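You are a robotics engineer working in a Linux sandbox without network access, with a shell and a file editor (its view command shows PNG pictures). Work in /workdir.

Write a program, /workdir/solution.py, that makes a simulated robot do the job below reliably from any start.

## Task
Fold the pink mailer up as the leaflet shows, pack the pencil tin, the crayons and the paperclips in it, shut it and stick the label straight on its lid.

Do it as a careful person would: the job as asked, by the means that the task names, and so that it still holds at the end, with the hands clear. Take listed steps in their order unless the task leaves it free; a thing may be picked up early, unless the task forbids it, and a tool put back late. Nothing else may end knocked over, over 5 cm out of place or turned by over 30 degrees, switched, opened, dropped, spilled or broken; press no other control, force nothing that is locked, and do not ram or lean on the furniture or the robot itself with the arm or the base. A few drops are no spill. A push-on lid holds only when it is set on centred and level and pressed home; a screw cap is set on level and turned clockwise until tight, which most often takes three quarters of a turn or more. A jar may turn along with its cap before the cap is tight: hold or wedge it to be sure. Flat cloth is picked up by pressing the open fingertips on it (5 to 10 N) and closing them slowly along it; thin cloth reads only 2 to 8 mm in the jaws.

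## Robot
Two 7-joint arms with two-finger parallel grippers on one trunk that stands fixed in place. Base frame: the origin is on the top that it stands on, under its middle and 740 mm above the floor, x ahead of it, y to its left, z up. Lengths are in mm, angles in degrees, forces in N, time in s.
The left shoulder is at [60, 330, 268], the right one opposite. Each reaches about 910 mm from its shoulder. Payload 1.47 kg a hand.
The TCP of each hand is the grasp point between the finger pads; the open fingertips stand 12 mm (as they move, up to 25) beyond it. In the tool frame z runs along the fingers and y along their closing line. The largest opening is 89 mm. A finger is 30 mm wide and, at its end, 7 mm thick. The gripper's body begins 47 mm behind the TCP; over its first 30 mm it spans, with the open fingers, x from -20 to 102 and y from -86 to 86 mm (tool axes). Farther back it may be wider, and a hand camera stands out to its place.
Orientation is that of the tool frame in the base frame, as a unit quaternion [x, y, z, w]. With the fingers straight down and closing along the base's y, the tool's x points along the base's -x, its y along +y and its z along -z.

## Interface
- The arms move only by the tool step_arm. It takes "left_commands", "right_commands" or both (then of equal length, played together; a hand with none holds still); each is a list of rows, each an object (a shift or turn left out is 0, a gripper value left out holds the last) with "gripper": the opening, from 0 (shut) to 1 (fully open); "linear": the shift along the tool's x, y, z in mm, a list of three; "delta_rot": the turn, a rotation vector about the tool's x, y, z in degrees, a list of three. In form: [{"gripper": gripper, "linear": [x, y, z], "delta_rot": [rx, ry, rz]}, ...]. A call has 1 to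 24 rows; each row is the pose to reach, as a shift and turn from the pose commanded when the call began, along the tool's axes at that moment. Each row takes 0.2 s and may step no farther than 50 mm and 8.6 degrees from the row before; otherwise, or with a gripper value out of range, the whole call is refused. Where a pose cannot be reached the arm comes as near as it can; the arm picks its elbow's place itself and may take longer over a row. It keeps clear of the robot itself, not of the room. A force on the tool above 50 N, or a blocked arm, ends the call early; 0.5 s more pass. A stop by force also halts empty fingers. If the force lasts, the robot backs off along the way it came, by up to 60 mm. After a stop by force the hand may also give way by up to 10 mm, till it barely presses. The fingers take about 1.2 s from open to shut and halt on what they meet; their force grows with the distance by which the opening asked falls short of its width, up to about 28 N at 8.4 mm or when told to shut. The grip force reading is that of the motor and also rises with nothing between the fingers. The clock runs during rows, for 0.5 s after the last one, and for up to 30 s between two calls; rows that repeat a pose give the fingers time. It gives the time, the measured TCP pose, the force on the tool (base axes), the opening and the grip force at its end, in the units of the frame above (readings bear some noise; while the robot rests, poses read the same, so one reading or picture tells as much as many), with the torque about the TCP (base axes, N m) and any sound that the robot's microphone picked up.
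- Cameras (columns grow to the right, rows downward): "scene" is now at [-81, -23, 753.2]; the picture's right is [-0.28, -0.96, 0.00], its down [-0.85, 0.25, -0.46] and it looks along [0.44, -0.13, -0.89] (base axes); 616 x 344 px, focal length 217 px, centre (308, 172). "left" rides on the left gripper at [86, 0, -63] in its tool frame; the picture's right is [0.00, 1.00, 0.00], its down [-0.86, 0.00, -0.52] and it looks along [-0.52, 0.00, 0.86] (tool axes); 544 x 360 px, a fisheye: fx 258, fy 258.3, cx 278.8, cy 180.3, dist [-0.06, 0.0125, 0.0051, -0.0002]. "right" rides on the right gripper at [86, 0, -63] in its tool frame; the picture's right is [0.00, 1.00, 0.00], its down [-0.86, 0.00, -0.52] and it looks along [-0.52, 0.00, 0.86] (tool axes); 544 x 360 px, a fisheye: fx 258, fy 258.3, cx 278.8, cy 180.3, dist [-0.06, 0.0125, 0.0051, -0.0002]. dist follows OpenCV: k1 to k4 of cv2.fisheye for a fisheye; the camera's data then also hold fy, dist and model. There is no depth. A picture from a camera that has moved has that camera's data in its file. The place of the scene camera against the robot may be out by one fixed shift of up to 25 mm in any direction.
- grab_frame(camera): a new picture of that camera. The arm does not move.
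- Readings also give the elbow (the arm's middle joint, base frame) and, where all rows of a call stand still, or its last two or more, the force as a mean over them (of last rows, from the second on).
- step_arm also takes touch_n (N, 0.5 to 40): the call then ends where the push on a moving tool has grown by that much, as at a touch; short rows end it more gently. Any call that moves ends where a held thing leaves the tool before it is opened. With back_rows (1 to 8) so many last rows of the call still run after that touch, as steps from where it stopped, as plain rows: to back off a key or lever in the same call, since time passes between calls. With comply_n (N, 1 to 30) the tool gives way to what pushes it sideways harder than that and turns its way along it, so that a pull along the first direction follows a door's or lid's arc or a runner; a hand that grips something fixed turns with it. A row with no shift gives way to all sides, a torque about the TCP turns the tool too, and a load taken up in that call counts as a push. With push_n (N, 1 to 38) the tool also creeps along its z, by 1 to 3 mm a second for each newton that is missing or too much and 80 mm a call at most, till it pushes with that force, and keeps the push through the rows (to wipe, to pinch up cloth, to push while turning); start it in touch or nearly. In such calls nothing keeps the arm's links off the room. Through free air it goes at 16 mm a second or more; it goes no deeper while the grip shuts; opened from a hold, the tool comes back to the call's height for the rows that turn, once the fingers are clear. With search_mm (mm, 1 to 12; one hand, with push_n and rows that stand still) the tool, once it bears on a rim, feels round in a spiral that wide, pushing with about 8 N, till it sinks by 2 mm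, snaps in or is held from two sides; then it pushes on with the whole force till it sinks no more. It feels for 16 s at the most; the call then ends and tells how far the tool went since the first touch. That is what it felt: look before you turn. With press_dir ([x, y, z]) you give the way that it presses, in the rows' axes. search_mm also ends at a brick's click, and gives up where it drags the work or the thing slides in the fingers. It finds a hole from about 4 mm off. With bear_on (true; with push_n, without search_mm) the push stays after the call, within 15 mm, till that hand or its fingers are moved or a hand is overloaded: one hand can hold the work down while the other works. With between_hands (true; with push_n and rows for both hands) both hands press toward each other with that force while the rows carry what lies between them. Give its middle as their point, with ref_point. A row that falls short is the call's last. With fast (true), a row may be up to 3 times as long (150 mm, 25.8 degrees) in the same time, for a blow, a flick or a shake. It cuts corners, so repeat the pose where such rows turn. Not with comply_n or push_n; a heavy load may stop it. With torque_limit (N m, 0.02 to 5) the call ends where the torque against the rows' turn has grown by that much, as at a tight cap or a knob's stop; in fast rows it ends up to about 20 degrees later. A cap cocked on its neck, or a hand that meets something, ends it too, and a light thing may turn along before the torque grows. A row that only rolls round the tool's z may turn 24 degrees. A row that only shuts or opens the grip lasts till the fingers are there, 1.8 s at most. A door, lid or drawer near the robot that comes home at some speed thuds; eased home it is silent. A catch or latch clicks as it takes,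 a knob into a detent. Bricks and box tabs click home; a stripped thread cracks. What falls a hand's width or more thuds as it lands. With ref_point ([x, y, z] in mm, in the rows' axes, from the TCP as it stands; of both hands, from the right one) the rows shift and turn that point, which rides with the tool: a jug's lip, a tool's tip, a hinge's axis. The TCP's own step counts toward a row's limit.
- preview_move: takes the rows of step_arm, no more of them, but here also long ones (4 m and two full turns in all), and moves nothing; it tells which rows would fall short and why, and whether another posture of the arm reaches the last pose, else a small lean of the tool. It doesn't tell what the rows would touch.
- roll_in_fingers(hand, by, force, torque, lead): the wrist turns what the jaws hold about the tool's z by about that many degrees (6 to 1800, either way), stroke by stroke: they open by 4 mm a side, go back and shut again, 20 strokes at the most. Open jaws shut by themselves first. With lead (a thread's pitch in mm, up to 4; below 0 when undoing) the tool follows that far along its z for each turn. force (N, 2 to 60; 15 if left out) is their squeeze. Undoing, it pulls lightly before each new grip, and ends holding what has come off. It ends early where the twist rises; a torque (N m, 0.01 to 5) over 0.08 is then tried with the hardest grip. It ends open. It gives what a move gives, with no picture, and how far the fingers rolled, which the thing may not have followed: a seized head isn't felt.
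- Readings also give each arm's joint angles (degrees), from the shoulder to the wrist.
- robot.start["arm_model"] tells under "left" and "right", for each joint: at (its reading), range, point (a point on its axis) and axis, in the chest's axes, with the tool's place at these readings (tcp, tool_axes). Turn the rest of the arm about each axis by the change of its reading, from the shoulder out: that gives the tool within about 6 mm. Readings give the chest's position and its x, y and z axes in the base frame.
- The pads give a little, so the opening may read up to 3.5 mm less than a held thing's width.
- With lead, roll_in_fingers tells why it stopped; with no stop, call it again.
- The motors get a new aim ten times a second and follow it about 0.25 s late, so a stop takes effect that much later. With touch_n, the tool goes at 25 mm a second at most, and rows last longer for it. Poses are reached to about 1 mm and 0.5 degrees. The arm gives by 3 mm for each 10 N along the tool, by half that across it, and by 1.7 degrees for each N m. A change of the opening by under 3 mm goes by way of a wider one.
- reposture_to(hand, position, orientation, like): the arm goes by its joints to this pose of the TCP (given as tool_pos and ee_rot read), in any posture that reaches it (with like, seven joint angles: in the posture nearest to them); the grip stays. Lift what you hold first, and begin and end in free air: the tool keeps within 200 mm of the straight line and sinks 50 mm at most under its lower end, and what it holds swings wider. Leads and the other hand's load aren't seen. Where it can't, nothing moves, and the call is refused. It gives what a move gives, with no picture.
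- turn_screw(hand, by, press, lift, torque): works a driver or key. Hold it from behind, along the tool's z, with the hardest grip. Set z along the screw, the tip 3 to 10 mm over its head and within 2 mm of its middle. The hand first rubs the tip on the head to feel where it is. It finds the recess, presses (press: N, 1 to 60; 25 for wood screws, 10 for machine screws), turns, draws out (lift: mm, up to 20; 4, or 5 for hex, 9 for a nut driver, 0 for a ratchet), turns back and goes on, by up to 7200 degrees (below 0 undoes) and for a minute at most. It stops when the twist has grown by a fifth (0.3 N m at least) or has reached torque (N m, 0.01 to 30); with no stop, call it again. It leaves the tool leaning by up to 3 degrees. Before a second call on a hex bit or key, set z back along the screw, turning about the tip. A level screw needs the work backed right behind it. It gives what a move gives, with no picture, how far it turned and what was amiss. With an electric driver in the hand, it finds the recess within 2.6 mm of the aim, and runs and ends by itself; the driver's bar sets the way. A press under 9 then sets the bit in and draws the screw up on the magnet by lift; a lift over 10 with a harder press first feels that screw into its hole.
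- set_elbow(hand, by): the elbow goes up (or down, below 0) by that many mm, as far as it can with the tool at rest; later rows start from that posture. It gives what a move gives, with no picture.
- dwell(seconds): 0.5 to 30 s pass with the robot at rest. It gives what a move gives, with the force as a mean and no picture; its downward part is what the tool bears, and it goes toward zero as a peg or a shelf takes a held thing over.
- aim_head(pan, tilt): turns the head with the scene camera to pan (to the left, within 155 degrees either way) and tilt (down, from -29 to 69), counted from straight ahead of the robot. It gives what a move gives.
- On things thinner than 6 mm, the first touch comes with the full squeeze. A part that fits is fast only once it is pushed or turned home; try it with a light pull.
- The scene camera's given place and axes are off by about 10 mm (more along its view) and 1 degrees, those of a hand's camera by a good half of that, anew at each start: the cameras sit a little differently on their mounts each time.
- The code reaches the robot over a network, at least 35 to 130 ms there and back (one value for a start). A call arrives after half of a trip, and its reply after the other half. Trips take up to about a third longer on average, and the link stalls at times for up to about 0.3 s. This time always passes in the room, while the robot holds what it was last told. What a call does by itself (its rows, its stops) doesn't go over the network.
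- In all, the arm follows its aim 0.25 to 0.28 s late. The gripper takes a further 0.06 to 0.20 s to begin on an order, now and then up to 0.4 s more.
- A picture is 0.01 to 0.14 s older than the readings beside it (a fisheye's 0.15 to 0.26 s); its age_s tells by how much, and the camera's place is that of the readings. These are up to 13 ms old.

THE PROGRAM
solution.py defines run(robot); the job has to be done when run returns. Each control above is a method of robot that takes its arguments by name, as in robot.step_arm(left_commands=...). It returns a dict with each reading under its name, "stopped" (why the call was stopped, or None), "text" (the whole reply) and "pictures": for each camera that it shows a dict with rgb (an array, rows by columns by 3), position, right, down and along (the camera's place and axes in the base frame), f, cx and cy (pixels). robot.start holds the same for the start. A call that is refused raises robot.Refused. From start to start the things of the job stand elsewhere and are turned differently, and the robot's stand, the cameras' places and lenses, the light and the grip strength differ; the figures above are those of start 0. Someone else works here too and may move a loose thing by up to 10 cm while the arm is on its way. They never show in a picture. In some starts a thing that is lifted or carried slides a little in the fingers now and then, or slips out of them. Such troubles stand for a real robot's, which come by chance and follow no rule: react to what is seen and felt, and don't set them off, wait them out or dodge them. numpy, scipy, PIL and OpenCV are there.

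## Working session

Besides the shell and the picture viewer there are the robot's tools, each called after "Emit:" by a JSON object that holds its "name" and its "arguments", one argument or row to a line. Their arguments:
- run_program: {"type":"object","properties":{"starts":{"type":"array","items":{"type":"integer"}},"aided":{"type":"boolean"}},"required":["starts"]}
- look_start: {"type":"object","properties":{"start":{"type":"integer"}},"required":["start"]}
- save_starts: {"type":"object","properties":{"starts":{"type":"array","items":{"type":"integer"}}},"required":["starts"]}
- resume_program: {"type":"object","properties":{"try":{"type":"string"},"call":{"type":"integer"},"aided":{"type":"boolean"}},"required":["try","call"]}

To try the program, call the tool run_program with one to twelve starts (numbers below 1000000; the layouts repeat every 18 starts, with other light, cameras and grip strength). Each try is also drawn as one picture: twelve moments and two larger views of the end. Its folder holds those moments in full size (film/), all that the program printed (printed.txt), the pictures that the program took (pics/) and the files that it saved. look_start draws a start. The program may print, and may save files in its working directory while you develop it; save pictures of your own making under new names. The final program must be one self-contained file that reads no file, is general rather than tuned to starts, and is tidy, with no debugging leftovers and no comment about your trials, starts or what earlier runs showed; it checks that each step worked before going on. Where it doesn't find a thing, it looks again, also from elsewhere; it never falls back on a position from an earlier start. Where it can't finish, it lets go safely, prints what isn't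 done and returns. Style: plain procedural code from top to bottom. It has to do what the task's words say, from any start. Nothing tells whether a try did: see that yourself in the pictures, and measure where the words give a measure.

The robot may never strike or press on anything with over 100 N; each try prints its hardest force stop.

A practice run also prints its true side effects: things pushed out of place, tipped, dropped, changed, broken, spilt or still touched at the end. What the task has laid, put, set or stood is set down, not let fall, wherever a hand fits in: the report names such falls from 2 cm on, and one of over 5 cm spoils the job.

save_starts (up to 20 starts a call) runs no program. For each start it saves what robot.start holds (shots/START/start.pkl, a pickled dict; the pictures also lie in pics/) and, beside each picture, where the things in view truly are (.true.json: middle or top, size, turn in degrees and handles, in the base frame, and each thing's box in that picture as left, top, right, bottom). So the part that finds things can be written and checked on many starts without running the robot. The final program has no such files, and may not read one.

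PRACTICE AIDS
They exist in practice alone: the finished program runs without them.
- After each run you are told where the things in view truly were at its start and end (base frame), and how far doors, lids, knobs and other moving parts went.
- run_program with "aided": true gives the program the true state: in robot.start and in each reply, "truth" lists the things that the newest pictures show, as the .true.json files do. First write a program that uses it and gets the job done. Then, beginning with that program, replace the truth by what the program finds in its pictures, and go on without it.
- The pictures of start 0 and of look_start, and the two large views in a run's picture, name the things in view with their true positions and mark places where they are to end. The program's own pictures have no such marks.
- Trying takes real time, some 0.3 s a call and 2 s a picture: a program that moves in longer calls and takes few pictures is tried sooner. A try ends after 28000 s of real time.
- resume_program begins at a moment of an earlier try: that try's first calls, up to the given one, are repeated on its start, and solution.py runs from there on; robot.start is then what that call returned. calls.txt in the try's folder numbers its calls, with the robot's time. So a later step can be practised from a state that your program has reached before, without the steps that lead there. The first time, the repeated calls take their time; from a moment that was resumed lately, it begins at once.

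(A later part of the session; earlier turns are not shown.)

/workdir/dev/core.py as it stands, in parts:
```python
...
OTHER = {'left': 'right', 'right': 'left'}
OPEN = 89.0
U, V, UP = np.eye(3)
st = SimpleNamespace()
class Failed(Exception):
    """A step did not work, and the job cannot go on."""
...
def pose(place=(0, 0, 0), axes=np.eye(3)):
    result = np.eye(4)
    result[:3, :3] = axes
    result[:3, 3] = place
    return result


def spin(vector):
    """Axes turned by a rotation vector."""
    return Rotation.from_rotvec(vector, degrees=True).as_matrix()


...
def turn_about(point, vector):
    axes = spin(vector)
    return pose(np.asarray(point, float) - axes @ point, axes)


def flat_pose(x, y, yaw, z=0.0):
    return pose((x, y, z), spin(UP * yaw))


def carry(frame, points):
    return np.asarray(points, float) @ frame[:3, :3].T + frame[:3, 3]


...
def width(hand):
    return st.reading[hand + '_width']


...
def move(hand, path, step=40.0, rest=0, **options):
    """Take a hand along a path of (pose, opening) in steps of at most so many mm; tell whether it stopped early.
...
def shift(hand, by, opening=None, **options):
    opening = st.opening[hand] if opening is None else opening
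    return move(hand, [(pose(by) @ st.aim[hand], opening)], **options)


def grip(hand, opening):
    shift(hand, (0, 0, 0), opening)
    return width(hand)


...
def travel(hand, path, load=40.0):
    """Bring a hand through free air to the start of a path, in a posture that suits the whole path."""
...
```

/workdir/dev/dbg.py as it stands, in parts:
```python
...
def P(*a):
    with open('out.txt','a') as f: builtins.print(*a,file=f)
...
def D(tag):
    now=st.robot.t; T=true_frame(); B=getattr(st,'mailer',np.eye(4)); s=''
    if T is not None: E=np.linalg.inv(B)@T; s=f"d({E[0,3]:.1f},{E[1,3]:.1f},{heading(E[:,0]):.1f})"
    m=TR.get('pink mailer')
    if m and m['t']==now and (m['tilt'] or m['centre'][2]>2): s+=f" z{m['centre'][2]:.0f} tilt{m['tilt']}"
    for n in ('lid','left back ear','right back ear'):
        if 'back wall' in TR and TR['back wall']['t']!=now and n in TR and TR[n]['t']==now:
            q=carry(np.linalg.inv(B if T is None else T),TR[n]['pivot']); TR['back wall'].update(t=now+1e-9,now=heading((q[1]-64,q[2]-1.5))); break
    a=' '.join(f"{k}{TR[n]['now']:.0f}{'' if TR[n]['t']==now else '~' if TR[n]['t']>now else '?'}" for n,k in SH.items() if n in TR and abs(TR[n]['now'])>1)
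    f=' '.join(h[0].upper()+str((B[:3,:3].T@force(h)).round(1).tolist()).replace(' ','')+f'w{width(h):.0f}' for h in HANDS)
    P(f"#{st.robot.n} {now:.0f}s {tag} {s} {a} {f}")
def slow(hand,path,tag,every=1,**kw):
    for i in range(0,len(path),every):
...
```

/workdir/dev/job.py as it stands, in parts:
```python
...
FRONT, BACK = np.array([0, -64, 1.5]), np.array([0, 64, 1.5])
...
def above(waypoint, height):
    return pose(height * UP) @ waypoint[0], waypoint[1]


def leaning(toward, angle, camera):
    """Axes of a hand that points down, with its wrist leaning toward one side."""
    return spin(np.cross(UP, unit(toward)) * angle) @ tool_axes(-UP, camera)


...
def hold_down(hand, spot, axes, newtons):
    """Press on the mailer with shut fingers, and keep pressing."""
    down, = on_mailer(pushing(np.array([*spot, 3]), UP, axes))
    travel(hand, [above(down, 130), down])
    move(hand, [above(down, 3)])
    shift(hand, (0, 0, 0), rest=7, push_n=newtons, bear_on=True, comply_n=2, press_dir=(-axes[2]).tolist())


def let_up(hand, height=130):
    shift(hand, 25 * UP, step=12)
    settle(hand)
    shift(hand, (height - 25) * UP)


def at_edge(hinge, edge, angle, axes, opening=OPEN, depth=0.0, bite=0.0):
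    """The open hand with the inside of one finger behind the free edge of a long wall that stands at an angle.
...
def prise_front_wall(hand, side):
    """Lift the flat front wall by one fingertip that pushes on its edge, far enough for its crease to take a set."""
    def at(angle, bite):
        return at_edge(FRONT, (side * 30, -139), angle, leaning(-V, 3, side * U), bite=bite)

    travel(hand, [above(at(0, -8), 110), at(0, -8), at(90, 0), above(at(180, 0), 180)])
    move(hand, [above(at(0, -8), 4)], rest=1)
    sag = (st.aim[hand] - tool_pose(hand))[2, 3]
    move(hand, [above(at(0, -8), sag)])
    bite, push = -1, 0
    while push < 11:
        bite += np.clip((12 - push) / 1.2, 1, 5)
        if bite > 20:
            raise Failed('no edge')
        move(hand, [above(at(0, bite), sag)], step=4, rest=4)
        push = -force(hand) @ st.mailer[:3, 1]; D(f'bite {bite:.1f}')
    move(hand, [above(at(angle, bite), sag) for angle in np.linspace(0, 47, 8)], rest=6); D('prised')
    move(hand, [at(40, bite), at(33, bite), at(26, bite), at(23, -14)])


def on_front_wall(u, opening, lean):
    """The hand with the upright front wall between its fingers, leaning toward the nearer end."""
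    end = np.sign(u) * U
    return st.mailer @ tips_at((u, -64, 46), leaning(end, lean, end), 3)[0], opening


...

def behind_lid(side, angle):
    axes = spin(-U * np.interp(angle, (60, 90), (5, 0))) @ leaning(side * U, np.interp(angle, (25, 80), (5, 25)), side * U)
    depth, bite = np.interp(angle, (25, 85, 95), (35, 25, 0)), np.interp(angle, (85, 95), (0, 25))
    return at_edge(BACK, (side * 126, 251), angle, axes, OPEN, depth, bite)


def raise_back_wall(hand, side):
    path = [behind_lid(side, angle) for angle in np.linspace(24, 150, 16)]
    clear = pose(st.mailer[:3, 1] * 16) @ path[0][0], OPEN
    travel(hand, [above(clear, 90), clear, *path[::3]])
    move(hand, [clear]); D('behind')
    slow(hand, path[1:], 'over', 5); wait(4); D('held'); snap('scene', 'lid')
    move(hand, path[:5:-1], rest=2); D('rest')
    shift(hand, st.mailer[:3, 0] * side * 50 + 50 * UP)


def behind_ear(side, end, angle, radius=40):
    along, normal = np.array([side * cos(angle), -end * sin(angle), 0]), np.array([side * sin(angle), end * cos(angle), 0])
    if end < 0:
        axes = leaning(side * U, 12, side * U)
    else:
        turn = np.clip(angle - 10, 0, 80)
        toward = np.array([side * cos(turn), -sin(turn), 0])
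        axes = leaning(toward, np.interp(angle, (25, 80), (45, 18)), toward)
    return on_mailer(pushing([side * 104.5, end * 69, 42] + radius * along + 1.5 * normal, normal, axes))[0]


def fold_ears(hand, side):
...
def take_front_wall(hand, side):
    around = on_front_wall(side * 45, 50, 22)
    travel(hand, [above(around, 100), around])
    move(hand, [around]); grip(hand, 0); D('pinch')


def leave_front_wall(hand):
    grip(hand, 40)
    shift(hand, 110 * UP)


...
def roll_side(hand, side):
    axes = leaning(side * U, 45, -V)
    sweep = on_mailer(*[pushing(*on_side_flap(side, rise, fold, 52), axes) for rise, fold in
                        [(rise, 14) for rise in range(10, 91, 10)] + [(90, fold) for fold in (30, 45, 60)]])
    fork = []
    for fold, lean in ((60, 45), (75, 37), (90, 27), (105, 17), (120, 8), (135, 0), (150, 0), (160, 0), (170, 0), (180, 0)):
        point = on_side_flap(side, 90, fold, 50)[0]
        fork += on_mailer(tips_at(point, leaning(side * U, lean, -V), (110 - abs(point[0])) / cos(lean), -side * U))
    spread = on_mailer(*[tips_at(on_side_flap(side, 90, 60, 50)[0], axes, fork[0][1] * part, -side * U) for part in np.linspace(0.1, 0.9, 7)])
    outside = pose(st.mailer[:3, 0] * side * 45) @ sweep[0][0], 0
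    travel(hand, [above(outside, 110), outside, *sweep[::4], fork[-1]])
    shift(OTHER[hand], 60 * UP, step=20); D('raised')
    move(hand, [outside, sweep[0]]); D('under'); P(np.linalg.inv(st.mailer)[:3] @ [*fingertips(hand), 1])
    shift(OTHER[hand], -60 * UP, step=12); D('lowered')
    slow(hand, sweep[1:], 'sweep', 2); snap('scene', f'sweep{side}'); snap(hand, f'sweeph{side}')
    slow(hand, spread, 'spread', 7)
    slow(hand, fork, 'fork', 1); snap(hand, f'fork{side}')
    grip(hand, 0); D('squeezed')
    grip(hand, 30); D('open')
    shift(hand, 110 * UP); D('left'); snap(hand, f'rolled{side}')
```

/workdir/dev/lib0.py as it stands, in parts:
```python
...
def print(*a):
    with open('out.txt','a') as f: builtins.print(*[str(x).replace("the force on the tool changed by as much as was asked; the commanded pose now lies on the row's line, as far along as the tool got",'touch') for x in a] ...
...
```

```bash
cd /workdir && ./o
```

```text
15:17
runs/028_start0
#9 18s hold d(-0.1,-0.6,-0.1)  L[2.7,0.4,18.8]w0 R[0.1,-0.1,0.2]w0
#14 28s bite 4.0 d(-0.1,-0.2,-0.1)  L[1.4,-0.4,20.8]w0 R[-0.8,-7.0,-0.3]w89
#15 30s bite 8.2 d(-0.0,1.2,-0.3) F2 L[2.1,1.1,21.4]w0 R[-1.9,-10.2,-0.3]w89
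#16 31s bite 9.7 d(-0.0,2.0,-0.1) F2 L[2.5,2.2,21.7]w0 R[-2.2,-10.9,-0.0]w89
#17 33s bite 10.7 d(0.2,3.8,-0.3) F2 L[3.7,3.2,23.1]w0 R[-1.9,-10.9,0.3]w89
#18 34s bite 11.7 d(0.2,3.8,-0.3) F2 L[3.9,3.6,22.6]w0 R[-2.3,-11.5,0.0]w89
#19 38s prised d(0.0,4.0,-0.5) F43 L[3.8,3.8,22.6]w0 R[-4.2,-9.8,4.0]w89
#21 44s pinch d(0.0,4.0,-0.5) F88 L[3.8,3.5,22.6]w0 R[1.7,4.3,6.0]w4
#25 49s hop d(-1.3,0.0,-0.1) F89 L[2.7,0.4,18.3]w0 R[0.2,0.3,3.1]w3
#26 51s lift0 d(-1.5,12.1,-0.3) z39 tilt35 F55 B35 L[1.4,0.2,21.9]w0 R[-0.0,-0.8,-1.7]w3
#27 53s lift5 d(-1.3,43.7,-0.3) z62 tilt71 F20 B71 +o1 L[1.0,-0.0,21.9]w0 R[0.0,-2.0,-1.6]w3
#28 57s lifted d(-1.3,43.7,-0.3) z62 tilt71 F20 B71 +o1 L[1.5,-0.2,22.0]w0 R[0.4,-1.8,-1.9]w3
#29 58s lowered d(-1.5,11.0,-0.0) z38 tilt34 F55 B34 -o1 +o1? L[1.4,0.8,22.5]w0 R[-0.4,-0.9,1.5]w3
#33 64s slid d(-0.8,11.6,0.2) z37 tilt33 F57 B33 L[0.1,-0.1,0.1]w0 R[-0.4,0.7,0.0]w3
#35 69s down d(-1.2,1.0,0.0) F89 B29 L[-0.1,-0.1,0.2]w0 R[-0.3,0.2,3.4]w3
#37 77s over d(-2.6,-0.2,0.2) F139 B30 -fe-6 +fe-6 L[0.1,-0.1,-0.2]w0 R[0.1,0.7,3.6]w3
#38 80s back d(-2.2,0.8,0.1) F82 B28 L[-0.0,0.2,-0.1]w0 R[0.6,0.4,3.9]w3
#40 82s left d(-2.2,-13.0,1.0) z32 tilt28 F72 B28 L[0.4,-0.4,0.2]w0 R[-0.8,-0.2,-0.4]w40
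#45 92s hold2 d(-7.0,-12.1,-2.8) F79 B27 L[-0.0,0.1,-0.1]w0 R[1.4,3.5,23.3]w0
#48 99s behind d(-7.1,-12.1,-2.8) F79? B23 +w-2 L[-0.1,-0.3,-0.3]w89 R[0.9,1.3,29.6]w0
#49 101s over0 d(-7.1,-14.0,-3.2) F79? B57~ L4 L[0.6,0.5,-0.1]w89 R[0.4,1.3,29.8]w0
#50 103s over5 d(-7.1,-14.0,-3.2) F79? B96~ L7 +w3 L[-0.2,0.6,0.6]w89 R[0.8,1.4,30.1]w0
#51 105s over10 d(-7.0,-14.0,-3.2) F79? B134~ L7? -be-1 +w19 L[0.0,1.1,1.2]w89 R[0.5,1.4,29.9]w0
#52 110s held d(-7.0,-14.0,-3.2) F79? B134~ L7? -be-2 +w19 L[0.7,0.2,1.7]w89 R[0.6,1.3,29.8]w0
#54 113s rest d(-7.1,-14.0,-3.2) F79? B73~ L1 -be-1 +be-1 +w8 L[-0.0,0.0,-0.2]w89 R[0.8,1.2,29.5]w0
#59 120s pinch d(-7.2,-14.0,-3.2) F82 B74 L1? -be-1 +be-1 +w8? L[5.0,-6.4,24.1]w0 R[0.8,1.4,29.2]w0
#63 126s ear d(59.2,-108.6,45.8) z-19 tilt25 F78 B67 -be-1 -w1 +be-1 +w7 L[-0.3,-0.4,-0.8]w0 R[-0.2,-0.5,-0.8]w0
  #64 EXTRA {'heard': 'thud, thud'}
#64 128s ear0 d(136.0,-217.0,-28.0) z-640 tilt136 F78? B67? -be-1? -w1? +be-1? +w7? L[0.0,-0.1,0.0]w0 R[0.1,-0.1,-0.5]w0
#65 130s ear4 d(136.0,-216.0,-29.0) z-641 tilt136 F78? B67? -be-1? -w1? +be-1? +w7? L[-0.2,-0.1,-0.3]w0 R[-0.1,0.1,-0.1]w0
#66 132s ear8 d(136.0,-216.0,-29.0) z-641 tilt136 F78? B67? -be-1? -w1? +be-1? +w7? L[0.4,0.0,-0.0]w0 R[0.3,-0.1,0.1]w0
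#67 135s held d(136.0,-216.0,-29.0) z-641 tilt136 F78? B67? -be-1? -w1? +be-1? +w7? L[0.1,-0.0,0.0]w0 R[-0.1,-0.2,-0.1]w0
#69 138s rest d(136.0,-216.0,-29.0) z-641 tilt136 F78? B67? -be-1? -w1? +be-1? +w7? L[-0.3,0.2,0.1]w0 R[-0.3,0.2,0.0]w0
#72 143s ear d(136.0,-216.0,-29.0) z-641 tilt136 F78? B67? -be-1? -w1? +be-1? +w7? L[-0.5,0.4,0.4]w0 R[0.2,-0.1,-0.7]w0
#73 145s ear0 d(136.0,-216.0,-29.0) z-641 tilt136 F78? B67? -be-1? -w1? +be-1? +w7? L[0.3,0.2,-0.0]w0 R[0.1,-0.2,-0.2]w0
#74 148s ear4 d(136.0,-216.0,-29.0) z-641 tilt136 F78? B67? -be-1? -w1? +be-1? +w7? L[-0.1,0.0,-0.1]w0 R[-0.3,-0.2,-0.1]w0
#75 150s ear8 d(136.0,-216.0,-29.0) z-641 tilt136 F78? B67? -be-1? -w1? +be-1? +w7? L[0.0,-0.3,0.0]w0 R[-0.1,-0.1,0.2]w0
#76 153s held d(136.0,-216.0,-29.0) z-641 tilt136 F78? B67? -be-1? -w1? +be-1? +w7? L[0.1,-0.0,0.0]w0 R[0.1,-0.0,0.1]w0
#78 156s rest d(136.0,-216.0,-29.0) z-641 tilt136 F78? B67? -be-1? -w1? +be-1? +w7? L[0.1,0.2,-0.2]w0 R[0.1,0.3,0.5]w0
#82 163s pinch d(136.0,-216.0,-29.0) z-641 tilt136 F78? B67? -be-1? -w1? +be-1? +w7? L[0.1,0.1,0.2]w0 R[0.0,-0.2,0.2]w0
#87 170s ear d(136.0,-216.0,-29.0) z-641 tilt136 F78? B67? -be-1? -w1? +be-1? +w7? L[1.2,-0.1,0.6]w0 R[0.7,-0.6,-0.1]w0
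#88 172s ear0 d(136.0,-216.0,-29.0) z-641 tilt136 F78? B67? -be-1? -w1? +be-1? +w7? L[-0.1,-0.1,-0.2]w0 R[0.1,0.2,-0.0]w0
#89 174s ear4 d(136.0,-216.0,-29.0) z-641 tilt136 F78? B67? -be-1? -w1? +be-1? +w7? L[-0.0,-0.1,-0.0]w0 R[0.2,0.0,-0.0]w0
#90 176s ear8 d(136.0,-216.0,-29.0) z-641 tilt136 F78? B67? -be-1? -w1? +be-1? +w7? L[-0.4,0.4,0.1]w0 R[-0.1,-0.0,0.0]w0
#91 180s held d(136.0,-216.0,-29.0) z-641 tilt136 F78? B67? -be-1? -w1? +be-1? +w7? L[-0.0,-0.1,-0.1]w0 R[0.0,-0.1,0.0]w0
#93 182s rest d(136.0,-216.0,-29.0) z-641 tilt136 F78? B67? -be-1? -w1? +be-1? +w7? L[-0.0,0.2,0.3]w0 R[-0.1,0.3,-0.0]w0
#98 190s ear d(136.0,-216.0,-29.0) z-641 tilt136 F78? B67? -be-1? -w1? +be-1? +w7? L[0.7,-0.3,0.1]w0 R[0.4,-0.1,-0.2]w0
#99 192s ear0 d(136.0,-216.0,-29.0) z-641 tilt136 F78? B67? -be-1? -w1? +be-1? +w7? L[-0.1,-0.1,-0.2]w0 R[0.0,0.2,-0.2]w0
#100 195s ear4 d(136.0,-216.0,-29.0) z-641 tilt136 F78? B67? -be-1? -w1? +be-1? +w7? L[0.2,0.1,0.5]w0 R[-0.1,-0.1,0.2]w0
#101 197s ear8 d(136.0,-216.0,-29.0) z-641 tilt136 F78? B67? -be-1? -w1? +be-1? +w7? L[-0.3,0.2,0.0]w0 R[-0.0,-0.1,-0.2]w0
#102 200s held d(136.0,-216.0,-29.0) z-641 tilt136 F78? B67? -be-1? -w1? +be-1? +w7? L[-0.2,-0.1,0.0]w0 R[0.1,-0.0,0.0]w0
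#104 203s rest d(136.0,-216.0,-29.0) z-641 tilt136 F78? B67? -be-1? -w1? +be-1? +w7? L[0.2,0.1,0.6]w0 R[0.2,-0.1,-0.0]w0
#106 207s raised d(136.0,-216.0,-29.0) z-641 tilt136 F78? B67? -be-1? -w1? +be-1? +w7? L[1.0,-0.2,1.2]w0 R[0.7,0.1,0.9]w0
#107 209s under d(136.0,-216.0,-29.0) z-641 tilt136 F78? B67? -be-1? -w1? +be-1? +w7? L[0.3,0.7,-0.2]w0 R[0.3,-0.9,-0.1]w0
[245.33812028 -10.21857346  16.05499643]
#108 211s lowered d(136.0,-216.0,-29.0) z-641 tilt136 F78? B67? -be-1? -w1? +be-1? +w7? L[0.2,0.6,0.6]w0 R[0.3,0.2,-0.2]w0
#109 212s sweep0 d(136.0,-216.0,-29.0) z-641 tilt136 F78? B67? -be-1? -w1? +be-1? +w7? L[0.2,0.5,-0.1]w0 R[-0.0,0.3,0.4]w0
#110 214s sweep2 d(136.0,-216.0,-29.0) z-641 tilt136 F78? B67? -be-1? -w1? +be-1? +w7? L[-0.1,-0.1,-0.3]w0 R[-0.1,-0.2,-0.0]w0
#111 215s sweep4 d(136.0,-216.0,-29.0) z-641 tilt136 F78? B67? -be-1? -w1? +be-1? +w7? L[-0.4,-0.1,0.1]w0 R[-0.2,0.2,0.1]w0
#112 216s sweep6 d(136.0,-216.0,-29.0) z-641 tilt136 F78? B67? -be-1? -w1? +be-1? +w7? L[-0.1,-0.1,-0.2]w0 R[-0.0,-0.1,0.2]w0
#113 218s sweep8 d(136.0,-216.0,-29.0) z-641 tilt136 F78? B67? -be-1? -w1? +be-1? +w7? L[-0.3,-0.2,0.2]w0 R[0.2,-0.1,0.2]w0
#114 219s sweep10 d(136.0,-216.0,-29.0) z-641 tilt136 F78? B67? -be-1? -w1? +be-1? +w7? L[-0.1,0.1,0.0]w0 R[-0.3,0.2,0.1]w0
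#117 221s spread0 d(136.0,-216.0,-29.0) z-641 tilt136 F78? B67? -be-1? -w1? +be-1? +w7? L[-0.2,-0.1,0.0]w61 R[-0.0,-0.2,-0.0]w0
#118 222s fork0 d(136.0,-216.0,-29.0) z-641 tilt136 F78? B67? -be-1? -w1? +be-1? +w7? L[0.1,0.4,-0.0]w68 R[0.4,0.2,0.1]w0
#119 224s fork1 d(136.0,-216.0,-29.0) z-641 tilt136 F78? B67? -be-1? -w1? +be-1? +w7? L[0.4,-0.3,-0.1]w68 R[-0.1,0.2,-0.1]w0
#120 225s fork2 d(136.0,-216.0,-29.0) z-641 tilt136 F78? B67? -be-1? -w1? +be-1? +w7? L[0.1,-0.3,0.1]w64 R[-0.1,-0.1,0.0]w0
#121 226s fork3 d(136.0,-216.0,-29.0) z-641 tilt136 F78? B67? -be-1? -w1? +be-1? +w7? L[0.2,-0.2,-0.2]w59 R[0.1,-0.3,-0.1]w0
#122 228s fork4 d(136.0,-216.0,-29.0) z-641 tilt136 F78? B67? -be-1? -w1? +be-1? +w7? L[-0.2,-0.1,-0.1]w52 R[-0.0,-0.1,-0.1]w0
#123 229s fork5 d(136.0,-216.0,-29.0) z-641 tilt136 F78? B67? -be-1? -w1? +be-1? +w7? L[-0.1,-0.1,0.1]w46 R[-0.3,0.3,0.1]w0
#124 230s fork6 d(136.0,-216.0,-29.0) z-641 tilt136 F78? B67? -be-1? -w1? +be-1? +w7? L[-0.5,-0.2,0.0]w35 R[0.1,0.2,-0.1]w0
#125 231s fork7 d(136.0,-216.0,-29.0) z-641 tilt136 F78? B67? -be-1? -w1? +be-1? +w7? L[0.2,-0.1,-0.2]w27 R[-0.2,0.0,-0.1]w0
#126 232s fork8 d(136.0,-216.0,-29.0) z-641 tilt136 F78? B67? -be-1? -w1? +be-1? +w7? L[0.2,0.3,0.0]w19 R[-0.4,-0.1,-0.0]w0
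#127 234s fork9 d(136.0,-216.0,-29.0) z-641 tilt136 F78? B67? -be-1? -w1? +be-1? +w7? L[0.2,-0.0,-0.0]w10 R[0.1,0.1,-0.0]w0
#129 235s squeezed d(136.0,-216.0,-29.0) z-641 tilt136 F78? B67? -be-1? -w1? +be-1? +w7? L[0.0,-0.0,0.0]w0 R[-0.2,-0.0,0.1]w0
#130 236s open d(136.0,-216.0,-29.0) z-641 tilt136 F78? B67? -be-1? -w1? +be-1? +w7? L[0.2,-0.2,0.0]w30 R[-0.1,0.0,-0.1]w0
#131 238s left d(136.0,-216.0,-29.0) z-641 tilt136 F78? B67? -be-1? -w1? +be-1? +w7? L[-0.1,-0.5,-0.1]w30 R[0.6,0.7,-0.7]w0
end 237.5 real 245 cpu 3
```

```bash
cd /workdir && cat > dev/lg.py <<'E'
import pickle,sys,numpy as np
L=pickle.load(open(f'/workdir/runs/{sys.argv[1]}/log.pkl','rb'))
for n,name,kw,r in L:
    if int(sys.argv[2])<=n<=int(sys.argv[3]):
        h=kw.get('hand') or ('left' if 'left_commands' in kw else 'right')
        c=kw.get(h+'_commands',[])
        print(n,name,h,len(c),{k:np.round(v,1).tolist() for k,v in c[-1].items()} if c else '',{k:v for k,v in kw.items() if 'commands' not in k and k not in('like','orientation','position','hand')},'t',r.get('time'),r.get('stopped'),r.get(h+'_tool_pos'),r.get(h+'_width'),r.get(h+'_contact_force'),r.get(h+'_wrist_torque'))
        for t in r.get('truth',[]):
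            if t['name']=='pink mailer': print('     ',{k:t[k] for k in('centre','yaw','tilt')})
E
python dev/lg.py 028_start0 37 43;  python dev/lg.py 028_start0 57 61; sed -n 38,42p runs/028_start0/calls.txt | cut -c1-400
```

```text
37 dwell right 0  {'seconds': 4} t 77.0 None [371.5, -155.6, 48.1] 2.8 [-1.0, -0.1, 3.7] [-0.23, 0.14, -0.19]
      {'centre': [360.0, -128.0, 2.0], 'yaw': 90.0, 'tilt': 0}
38 step_arm right 12 {'linear': [-0.0, -57.9, 31.4], 'delta_rot': [-57.0, -0.0, -0.0], 'gripper': 0.0} {} t 80.0 None [433.6, -154.6, 71.5] 2.8 [0.5, -0.2, 4.0] [-0.13, 0.08, -0.03]
      {'centre': [359.0, -127.0, 2.0], 'yaw': 90.0, 'tilt': 0}
39 step_arm right 1 {'linear': [0.0, 0.0, -0.0], 'delta_rot': [-0.0, 0.0, -0.0], 'gripper': 0.4} {} t 81.4 None [433.4, -154.7, 69.2] 40.1 [0.3, 0.0, 0.5] [-0.02, 0.0, 0.02]
      {'centre': [357.0, -127.0, 16.0], 'yaw': 90.0, 'tilt': 13}
40 step_arm right 3 {'linear': [0.0, 15.3, -108.9], 'delta_rot': [-0.0, 0.0, -0.0], 'gripper': 0.4} {} t 82.5 None [434.2, -155.2, 179.4] 40.1 [0.2, -0.8, -0.4] [0.03, 0.02, -0.03]
      {'centre': [373.0, -127.0, 32.0], 'yaw': 91.0, 'tilt': 28}
41 step_arm right 1 {'linear': [0.0, 0.0, 0.0], 'delta_rot': [-0.0, 0.0, -0.0], 'gripper': 0.0} {} t 83.9 None [434.4, -155.4, 179.5] 0.0 [-0.6, -0.3, 0.1] [0.05, 0.04, 0.0]
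      {'centre': [373.0, -127.0, 32.0], 'yaw': 91.0, 'tilt': 28}
42 reposture_to right 0  {} t 86.0 None [378.3, -242.7, 284.1] 0.0 [0.1, 0.3, -0.1] [0.03, 0.01, 0.01]
      {'centre': [364.0, -131.0, 32.0], 'yaw': 87.0, 'tilt': 28}
43 reposture_to right 0  {} t 88.5 None [360.2, -327.1, 157.5] 0.0 [1.3, -0.1, 0.9] [-0.02, 0.01, 0.0]
      {'centre': [364.0, -131.0, 32.0], 'yaw': 87.0, 'tilt': 28}
57 reposture_to left 0  {} t 116.8 None [424.5, -71.2, 168.2] 49.6 [-0.5, 0.0, -0.5] [0.0, -0.02, -0.02]
      {'centre': [374.0, -132.0, 2.0], 'yaw': 87.0, 'tilt': 0}
58 step_arm left 3 {'linear': [37.5, 0.0, 92.7], 'delta_rot': [-0.0, 0.0, 0.0], 'gripper': 0.6} {} t 117.9 None [434.8, -72.6, 82.2] 52.0 [7.5, 0.7, 15.6] [-0.01, -0.68, 0.03]
      {'centre': [374.0, -132.0, 2.0], 'yaw': 87.0, 'tilt': 0}
59 step_arm left 1 {'linear': [0.0, 0.0, 0.0], 'delta_rot': [-0.0, 0.0, 0.0], 'gripper': 0.0} {} t 119.5 None [437.1, -70.1, 91.5] 0.0 [4.5, 8.2, 29.6] [0.07, -0.39, 0.12]
      {'centre': [374.0, -132.0, 2.0], 'yaw': 87.0, 'tilt': 0}
60 step_arm right 3 {'linear': [0.0, -12.5, -21.7], 'delta_rot': [0.0, 0.0, -0.0], 'gripper': 0.0} {} t 120.7 None [356.8, -326.8, 40.5] 0.0 [1.8, -0.2, 3.4] [-0.02, 0.0, -0.01]
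      {'centre': [375.0, -132.0, 11.0], 'yaw': 87.0, 'tilt': 11}
61 step_arm right 3 {'linear': [-0.2, -54.0, -90.0], 'delta_rot': [0.0, -0.0, 0.0], 'gripper': 0.0} {} t 121.8 None [354.2, -326.9, 142.6] 0.0 [-0.1, 0.2, 0.5] [0.0, 0.02, 0.06]
      {'centre': [442.0, -135.0, 1.0], 'yaw': 98.0, 'tilt': 3}
38 80.0 s step_arm
39 81.4 s step_arm
40 82.5 s step_arm
41 83.9 s step_arm
42 86.0 s reposture_to
```

View /workdir/runs/028_start0/film.png

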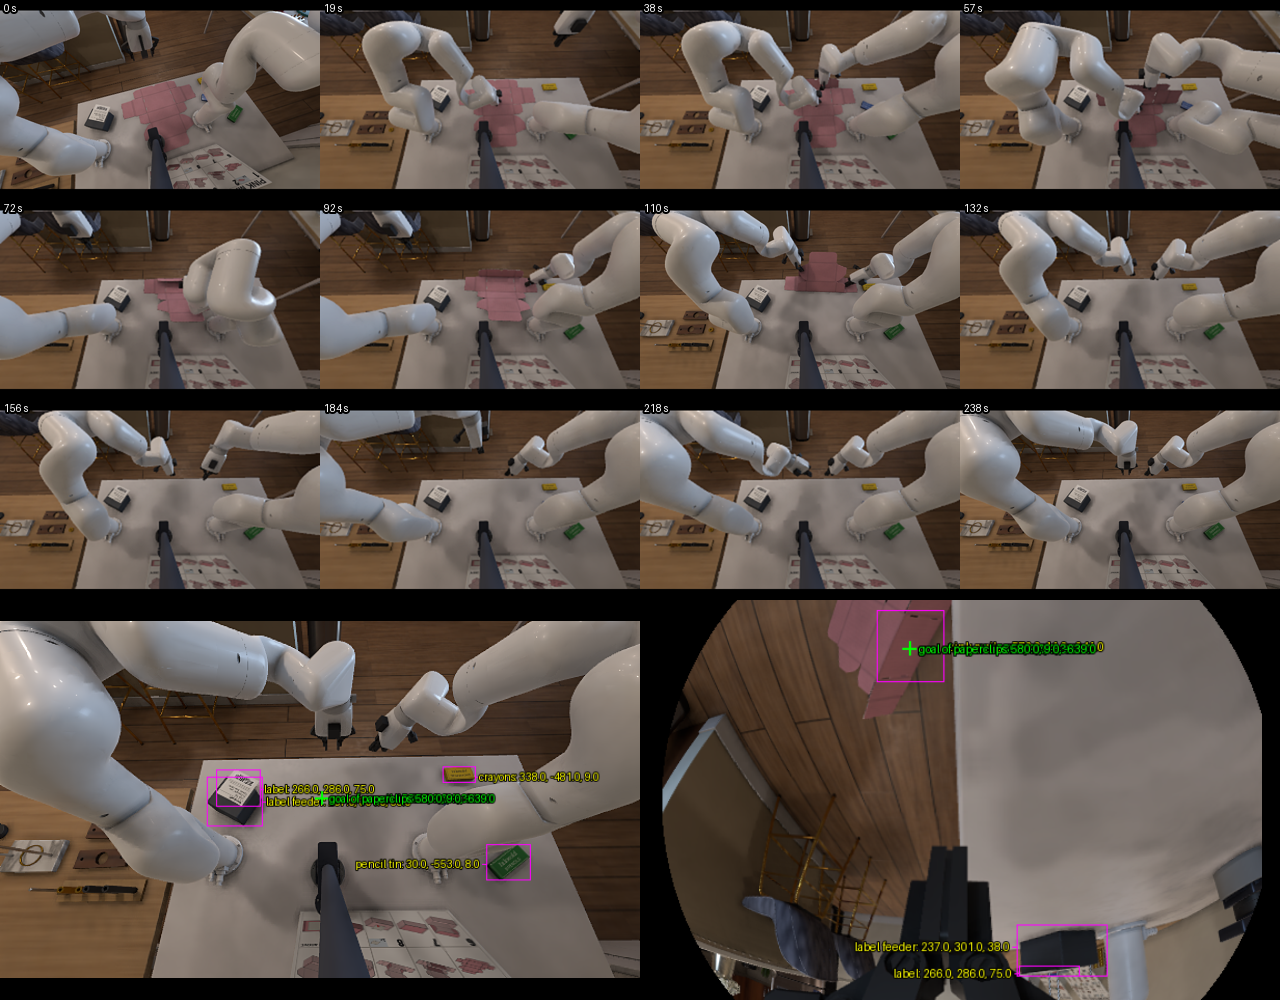

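```bash
cd /workdir
python - <<'E'
s=open('dev/job.py').read()
s=s.replace("while push < 11:","while push < 9.5:").replace("(12 - push) / 1.2","(11 - push) / 1.2")
a=s.index('def behind_lid'); b=s.index('def raise_back_wall')
s=s[:a]+'''def behind_lid(side, angle):
    over = np.interp(angle, (80, 105), (0, 1))
    axes = (spin(-U * np.interp(angle, (60, 90), (5, 0)))
            @ leaning(side * U, np.interp(angle, (25, 80), (5, 28)), side * U + 0.36 * over * V))
    depth = np.interp(angle, (25, 85), (35, 25))
    return at_edge(BACK, (side * (126 - 22 * over), 251), angle, axes, OPEN, depth * (1 - over), depth * over)


'''+s[b:]
s=s.replace("radius=40):","radius=50):").replace("(25, 80), (45, 18)","(25, 80), (39, 20)").replace("end * 69, 42]","end * 68, np.interp(angle, (30, 90), (20, 32)) if end > 0 else 42]")
s=s.replace("""    around = on_front_wall(side * 45, 50, 22)
    travel(hand, [above(around, 100), around])
    move(hand, [around]); grip(hand, 0); D('pinch')""","""    closing = [(pose(st.mailer[:3, 1] * -opening / 7) @ on_front_wall(side * 45, 0, 22)[0], opening) for opening in (70, 55, 40, 25, 10, 0)]
    travel(hand, [above(closing[0], 100), closing[0]])
    move(hand, closing, rest=5); D('pinch')
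    if not 1.5 < width(hand) < 5: raise Failed('pinch')""")
s=s.replace("""    shift(OTHER[hand], 60 * UP, step=20); D('raised')""","""    level = st.aim[OTHER[hand]]
    move(OTHER[hand], [(turn_about(carry(st.mailer, -side * 268 * U), st.mailer[:3, 1] * -side * 7) @ level, 0)], step=10); D('raised')""")
s=s.replace("shift(OTHER[hand], -60 * UP, step=12)","move(OTHER[hand], [(level, 0)], step=6)")
open('dev/job.py','w').write(s)
s=open('dev/dbg.py').read()
s=s.replace("""    P(f"#{st.robot.n} {now:.0f}s {tag} {s} {a} {f}")""","""    P(f"#{st.robot.n} {now:.0f}s {tag} {s} {a} {f}")
    if m and m['centre'][2]<-10: raise Failed('fell')""")
open('dev/dbg.py','w').write(s)
E
cat > dev/x3.py <<'E'
def bulk(back):
    st.bulk=[(pose((0,0,40)),(165,75,40)),(turn_about(BACK,U*back)@pose((0,198,0)),(162,134,10))]
def main():
    st.mailer=flat_pose(360,-125,90); s=-1; near,far='right','left'; bulk(30)
    hold_down(far,(-s*70,20),leaning(-s*U,20,-s*U),10); D('hold')
    leave_front_wall(near); D('left')
    hold_down(near,(s*190,0),leaning(s*U,30,-V),30); D('hold2')
    let_up(far)
    raise_back_wall(far,-s); bulk(82)
    take_front_wall(far,-s); let_up(near)
    fold_ears(near,s)
    take_front_wall(near,s); leave_front_wall(far)
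    fold_ears(far,-s)
    roll_side(far,-s)
E
./b core job dbg x3
```

```text
15:18:05
```

Emit:
{"name": "resume_program", "arguments": {
  "try": "028_start0",
  "call": 38,
  "aided": true
}}

```text
start 0: the program ran to its end; ended at 246 s after 97 calls; force stops 2, the hardest at 50 N; side effects: order box front is still touched; picture: runs/029_start0/film.png
truly, at the start (base frame, mm): pink mailer middle [274.0, -97.0, 2.0], turned 91.0 degrees; pencil tin middle [30.0, -553.0, 8.0], turned -59.0 degrees; pink mailer inside top [270.0, -97.0, 3.0], turned 91.0 degrees; crayons middle [338.0, -481.0, 9.0], turned -88.0 degrees; paperclips middle [189.0, -430.0, 8.0], turned 61.0 degrees; label middle [266.0, 286.0, 75.0], turned 62.0 degrees; pink mailer front wall middle [376.0, -94.0, 2.0], turned to 0.0 degrees (shut 90.0, open 0.0); pink mailer right front ear middle [371.0, 39.0, 2.0], turned to -0.0 degrees (shut 90.0, open 0.0); pink mailer right outer wall middle [271.0, 49.0, 2.0], turned to -0.0 degrees (shut 90.0, open 0.0); pink mailer left front ear middle [378.0, -228.0, 2.0], turned to -0.0 degrees (shut 90.0, open 0.0); pink mailer right wall top middle [270.0, 90.0, 2.0], turned to 0.0 degrees (shut 90.0, open 0.0); pink mailer right inner wall middle [269.0, 130.0, 2.0], turned to 0.0 degrees (shut 90.0, open 0.0); pink mailer left outer wall middle [278.0, -243.0, 2.0], turned to -0.0 degrees (shut 90.0, open 0.0); pink mailer back wall middle [173.0, -100.0, 2.0], turned to -0.0 degrees (shut 90.0, open 0.0); pink mailer right back ear middle [171.0, 34.0, 2.0], turned to 0.0 degrees (shut 90.0, open 0.0); pink mailer left wall top middle [279.0, -284.0, 2.0], turned to 0.0 degrees (shut 90.0, open 0.0)
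truly, at the end (base frame, mm): pink mailer middle [361.0, -126.0, 4.0], turned 90.0 degrees; pencil tin middle [30.0, -553.0, 8.0], turned -59.0 degrees; pink mailer inside top [357.0, -126.0, 6.0], turned 90.0 degrees; crayons middle [338.0, -481.0, 9.0], turned -88.0 degrees; paperclips middle [189.0, -430.0, 8.0], turned 61.0 degrees; label middle [266.0, 286.0, 75.0], turned 62.0 degrees; pink mailer front wall middle [425.0, -127.0, 42.0], turned to 90.2 degrees (shut 90.0, open 0.0); pink mailer left front ear middle [398.0, -244.0, 37.0], turned to 66.0 degrees (shut 90.0, open 0.0); pink mailer right lid wing middle [252.0, -5.0, 138.0], turned to 1.3 degrees (shut 90.0, open 0.0); pink mailer right front ear middle [399.0, -10.0, 44.0], turned to 63.6 degrees (shut 90.0, open 0.0); pink mailer left outer wall middle [361.0, -272.0, 2.0], turned to 1.5 degrees (shut 90.0, open 0.0); pink mailer left back ear middle [309.0, -239.0, 46.0], turned to 76.6 degrees (shut 90.0, open 0.0); pink mailer right back ear middle [282.0, 7.0, 41.0], turned to -0.7 degrees (shut 90.0, open 0.0); pink mailer back wall middle [282.0, -127.0, 39.0], turned to 67.4 degrees (shut 90.0, open 0.0); pink mailer right outer wall middle [361.0, 20.0, 8.0], turned to 0.0 degrees (shut 90.0, open 0.0); pink mailer left wall top middle [361.0, -313.0, 2.0], turned to -0.0 degrees (shut 90.0, open 0.0)
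truly, parts that move: pink mailer front wall turns from 90 (shut) to 0 (open) degrees: 0 at the start, 0 to 138.6 on the way, 90.2 at the end; pink mailer right front ear turns from 90 (shut) to 0 (open) degrees: -0 at the start, -5.6 to 137.6 on the way, 63.6 at the end; pink mailer right outer wall turns from 90 (shut) to 0 (open) degrees: -0 at the start, -0 to 2 on the way, 0 at the end; pink mailer left front ear turns from 90 (shut) to 0 (open) degrees: -0 at the start, -5.6 to 141.3 on the way, 66 at the end; pink mailer right wall top turns from 90 (shut) to 0 (open) degrees: 0 at the start, 0 to 45.5 on the way, 28.7 at the end; pink mailer right inner wall turns from 90 (shut) to 0 (open) degrees: 0 at the start, -0.5 to 12.9 on the way, -0.5 at the end; pink mailer left outer wall turns from 90 (shut) to 0 (open) degrees: -0 at the start, -0.5 to 6 on the way, 1.5 at the end; pink mailer back wall turns from 90 (shut) to 0 (open) degrees: -0 at the start, -0 to 84.9 on the way, 67.4 at the end
```

```bash
cd /workdir && ./o
```

```text
15:24
runs/029_start0
#3 87s hold d(-2.2,0.8,0.1) F82 B28 L[0.8,0.9,8.3]w0 R[0.5,0.3,3.8]w3
#5 89s left d(-2.2,0.9,0.1) F80 B28 L[0.2,0.3,10.0]w0 R[0.2,-0.5,0.2]w40
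#10 99s hold2 d(-2.4,0.8,0.2) F80? B28 L[1.2,0.3,10.1]w0 R[1.3,3.3,22.8]w0
#15 107s behind d(-2.6,0.8,0.2) F80? B26 +w-2 L[0.7,0.9,0.5]w89 R[0.3,1.7,30.1]w0
#16 109s over0 d(-3.0,0.0,0.0) F80? B64~ L5 -i1 +w1 L[0.7,0.8,-0.1]w89 R[0.3,1.2,30.1]w0
#17 111s over5 d(-3.0,0.0,0.0) F80? B105~ L7 -i1 +w1 L[0.2,0.8,0.3]w89 R[0.4,1.3,29.8]w0
#18 113s over10 d(-3.0,0.0,0.0) F79 B138~ L7? -be-4 -i1 +w9 L[-0.0,2.0,1.9]w89 R[0.4,1.3,29.9]w0
#19 117s held d(-3.0,0.0,0.0) F79 B139~ L7? -be-6 -i1 +w8 L[0.4,-0.3,2.4]w89 R[0.5,1.2,29.6]w0
#21 120s rest d(-3.0,0.0,0.0) F79? B78~ L9 -i1 +w1 L[0.2,0.4,0.0]w89 R[0.5,0.7,29.7]w0
#25 127s pinch d(-2.6,-0.2,-0.2) F90 B77 L9? -i1 +w1? L[1.1,-0.3,0.6]w3 R[0.5,1.1,29.9]w0
#29 136s ear d(-2.8,0.0,0.0) F90 B73 L8? +w1? L[0.1,0.7,0.9]w3 R[-0.5,-0.4,0.5]w0
#30 138s ear0 d(-2.0,1.2,-0.8) F90 B72 L8? -fe24 +w1? L[-0.3,1.9,0.8]w3 R[0.4,-1.2,0.2]w0
#31 139s ear4 d(-2.0,-0.2,-0.1) F90 B72 L8? -fe89 +w1? L[1.0,0.4,0.2]w3 R[-0.7,-0.3,0.1]w0
#32 141s ear8 d(-2.8,-1.0,0.0) F90 B72 L8 -fe141 +w1? L[0.8,-0.1,0.2]w3 R[-0.4,0.5,-0.2]w0
#33 145s held d(-2.8,-0.8,0.1) F90 B72 L8 -fe141 +w1? L[0.4,-0.7,-0.0]w3 R[-0.3,0.4,0.1]w0
#35 148s rest d(-2.8,0.0,0.0) F90 B72 L8? -fe81 +w1? L[0.2,-0.3,0.1]w3 R[0.1,0.4,0.2]w0
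#38 152s ear d(-2.8,0.0,0.0) F90 B71 L8? -fe81 +w1? L[-0.2,-0.3,0.7]w3 R[0.4,0.3,1.2]w0
#39 154s ear0 d(-3.0,-0.8,0.1) F90 B85 L8? -fe81 -be32 +w1? L[0.8,-0.8,0.1]w4 R[-0.8,0.7,-0.2]w0
#40 157s ear4 d(-2.6,0.0,-0.1) F90 B79 L8? -fe81 -be89 +w1? L[0.9,-0.3,0.4]w3 R[-0.6,0.1,-0.4]w0
#41 159s ear8 d(-2.4,0.2,-0.4) F90 B74 L8 -fe81 -be136 +w1? L[1.4,0.1,0.3]w3 R[-0.5,-0.2,0.5]w0
#42 162s held d(-2.4,0.2,-0.4) F90 B69 L8 -fe81 -be135 +w1? L[0.5,0.3,0.2]w3 R[-0.4,-0.4,0.2]w0
#44 165s rest d(-2.6,0.0,-0.1) F90 B66 L8? -fe66 -be77 +w1? L[0.1,-0.4,0.7]w3 R[-0.2,0.6,0.8]w0
#47 172s pinch d(-2.8,0.0,0.0) F90 B66 L8? -fe66 -be77 +w1? L[0.4,0.2,1.4]w3 R[-0.2,-0.4,0.0]w3
#52 180s ear d(-2.8,0.0,0.0) F90 B67 L8? -fe66 -be77 +w1? L[0.6,0.5,0.7]w0 R[0.0,-0.3,-0.3]w3
#53 181s ear0 d(-3.6,0.8,0.7) F90 B67 L8? -fe66 -be77 +fe21 +w1? L[-0.2,-1.1,0.2]w0 R[0.1,1.4,-0.0]w3
#54 183s ear4 d(-3.4,-0.0,0.5) F90 B67~ L8? -fe66 -be77 +fe84 +w1 L[0.7,-0.3,0.2]w0 R[-1.3,0.5,0.1]w3
#55 186s ear8 d(-3.0,-0.8,-0.1) F90 B67 L8? -fe66 -be77 +fe138 +w1 L[0.2,0.8,0.1]w0 R[-0.7,-0.8,0.2]w3
#56 189s held d(-2.8,-0.8,-0.1) F90 B67 L8? -fe66 -be77 +fe138 +w1 L[0.4,0.4,0.1]w0 R[-0.5,-0.4,0.1]w3
#58 192s rest d(-2.8,0.0,0.0) F90 B67 L8? -fe66 -be77 +fe80 +w1 L[-0.0,0.0,0.5]w0 R[0.1,0.4,0.1]w3
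  #63 STOP stopped in row 5 (left hand): the force on the tool passed its limit at 50 N (the readings are from after the stop); the commanded
#63 200s ear d(-3.0,0.0,0.0) F90 B67 L8? -fe66 -be77 +fe79? +w1 L[-2.5,-0.5,1.9]w2 R[0.4,-0.1,0.6]w3
  #64 STOP stopped in row 2 (left hand): the force on the tool passed its limit at 50 N (the readings are from after the stop); the commanded
#64 200s ear0 d(-2.8,0.0,0.0) F90 B67 L8? -fe66 -be77 +fe79? +w1 L[-0.4,-1.0,-0.4]w0 R[0.4,0.0,-0.3]w3
#65 204s ear4 d(-3.0,0.0,0.0) F90 B67~ L8? -fe66 -be77 +fe79 +w1 L[-0.2,0.1,0.1]w0 R[0.1,-0.0,0.4]w3
#66 205s ear8 d(-2.8,0.0,0.0) F90 B68 L8? -fe66 -be77 +fe80 +w1 L[-0.4,-0.1,-0.3]w0 R[-0.3,-0.0,0.1]w3
#67 209s held d(-2.8,0.0,0.0) F90 B68 L8? -fe66 -be77 +fe80 +w1 L[0.1,0.1,0.0]w0 R[0.1,-0.1,0.1]w3
#69 212s rest d(-2.8,0.0,0.0) F90 B68 L8? -fe66 -be77 +fe68 +w1 L[-0.2,0.5,0.6]w0 R[0.3,-0.5,0.4]w3
#71 216s raised d(-3.6,-1.4,-0.0) z26 tilt11 F82 B68 L8? -fe66 -be77 -o6 +fe68 +w1? L[0.2,-0.5,0.9]w0 R[-0.3,0.2,0.3]w3
#72 217s under d(-3.2,-1.4,-0.2) z25 tilt11 F82 B68 L8? -fe66 -be77 -o6 +fe68? +w1? L[-0.6,-0.3,0.2]w0 R[0.7,0.2,0.0]w3
[245.36983089 -10.41853914  16.02331317]
#73 219s lowered d(-2.2,-1.0,0.0) z3 tilt1 F90 B68 L8? -fe66 -be77 +fe68 +o2 +t14 +i13 +w1? L[0.8,-0.6,-0.4]w0 R[-0.9,0.8,0.5]w3
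#74 220s sweep0 d(-2.0,-1.0,0.0) z3 tilt1 F90 B67 L8? -fe66 -be77 +fe68 +o2 +t46 +i13 +w1? L[0.5,-0.1,-0.4]w0 R[-0.7,0.0,0.6]w3
#75 222s sweep2 d(-0.0,-1.8,0.1) z7 tilt3 F90 B67~ L8? -fe66 -be77 -o3 +fe68 +t29 +w1 L[-0.4,0.2,0.5]w0 R[-0.4,-0.6,3.8]w3
#76 223s sweep4 d(-0.0,-1.8,0.1) z7 tilt3 F90 B67~ L8? -fe66 -be77 -o3 +fe68 +t29 +w1 L[0.0,-0.4,0.1]w0 R[0.2,-0.3,4.0]w3
#77 225s sweep6 d(0.0,-1.8,0.1) z7 tilt3 F90 B67 L8? -fe66 -be77 -o3 +fe68 +t29 +w1 L[-0.6,0.0,-0.1]w0 R[-0.1,-0.4,4.0]w3
#78 226s sweep8 d(0.0,-1.8,0.1) z7 tilt3 F90 B67 L8 -fe66 -be77 -o3 +fe68 +t29? +w1 L[-0.1,-0.4,-0.3]w0 R[-0.1,-0.5,3.8]w3
#79 227s sweep10 d(0.0,-1.8,0.1) z7 tilt3 F90 B67 L8 -fe66 -be77 -o3 +fe68 +t29? +w1 L[-0.1,-0.1,-0.2]w0 R[-0.1,-0.1,4.0]w3
#82 230s spread0 d(0.0,-2.0,0.0) z6 tilt3 F90 B67~ L8? -fe66 -be77 -o3 +fe58 +t29 +w1 L[-0.1,0.3,0.1]w61 R[0.2,-0.9,3.9]w3
#83 231s fork0 d(0.0,-2.0,0.0) z6 tilt2 F90 B67~ L8? -fe66 -be77 -o2 +fe51 +t29 +w1 L[-0.1,0.2,0.3]w68 R[0.6,-0.9,3.5]w3
#84 232s fork1 d(0.0,-2.0,0.0) z6 tilt3 F90 B67~ L8? -fe66 -be77 -o3 +fe50 +t29 +w1 L[-0.1,0.1,0.0]w68 R[0.3,-0.4,3.7]w3
#85 234s fork2 d(0.0,-2.0,0.0) z6 tilt3 F90 B67 L8? -fe66 -be77 -o3 +fe54 +t29 +w1 L[-0.0,-0.1,0.0]w64 R[0.2,-0.6,3.4]w3
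#86 235s fork3 d(0.0,-2.0,0.0) z6 tilt3 F90 B67 L8? -fe66 -be77 -o3 +fe57 +t29 +w1 L[-0.1,-0.1,-0.1]w59 R[0.5,-0.4,3.6]w3
#87 236s fork4 d(0.0,-2.0,0.0) z6 tilt3 F90 B67 L8? -fe66 -be77 -o3 +fe60 +t29 +w1 L[0.1,0.1,0.3]w53 R[0.2,-0.7,3.9]w3
#88 237s fork5 d(0.0,-2.0,0.0) z6 tilt3 F90 B67 L8? -fe66 -be77 -o3 +fe63 +t29 +w1? L[0.3,0.2,-0.4]w45 R[0.1,-0.5,3.7]w3
#89 238s fork6 d(-0.2,-2.0,0.0) z6 tilt2 F90 B67 L8? -fe66 -be77 -o2 +fe63 +t29 +w1? L[0.3,0.1,-0.5]w35 R[0.3,-0.7,3.9]w3
#90 240s fork7 d(-1.0,-2.0,0.0) z5 tilt2 F91 B67 L8? -fe66 -be77 -o2 +fe62 +t29 +w1? L[0.3,0.7,1.0]w27 R[1.5,-1.8,2.4]w3
#91 241s fork8 d(-1.6,-1.2,-0.2) z4 tilt1 F91 B67 L8? -fe66 -be77 -o1 +fe60 +t29 +w1? L[-0.1,0.7,1.4]w19 R[0.5,-1.6,1.6]w3
#92 242s fork9 d(-1.2,-1.0,0.0) z4 tilt1 F90 B67 L8? -fe66 -be77 -o2 +fe57 +t29 +w1? L[-0.0,0.0,0.2]w10 R[0.0,-0.5,2.0]w3
#94 243s squeezed d(-1.2,-1.0,0.0) z4 tilt2 F90 B67 L8? -fe66 -be77 -o2 +fe63 +t29 +w1 L[-0.1,-0.0,0.0]w0 R[-0.3,0.2,1.6]w3
#95 245s open d(-1.2,-1.0,0.0) z4 tilt1 F90 B67 L8? -fe66 -be77 -o2 +fe50 +t29 +w1 L[-0.5,0.3,0.2]w30 R[-0.0,0.1,1.6]w3
#96 246s left d(-1.2,-1.0,0.0) z4 tilt2 F90 B67 L8 -fe66 -be77 -o2 +fe64 +t29? +w1 L[0.4,0.7,-0.9]w30 R[-0.2,0.4,1.6]w3
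end 245.7 real 234 cpu 2
```

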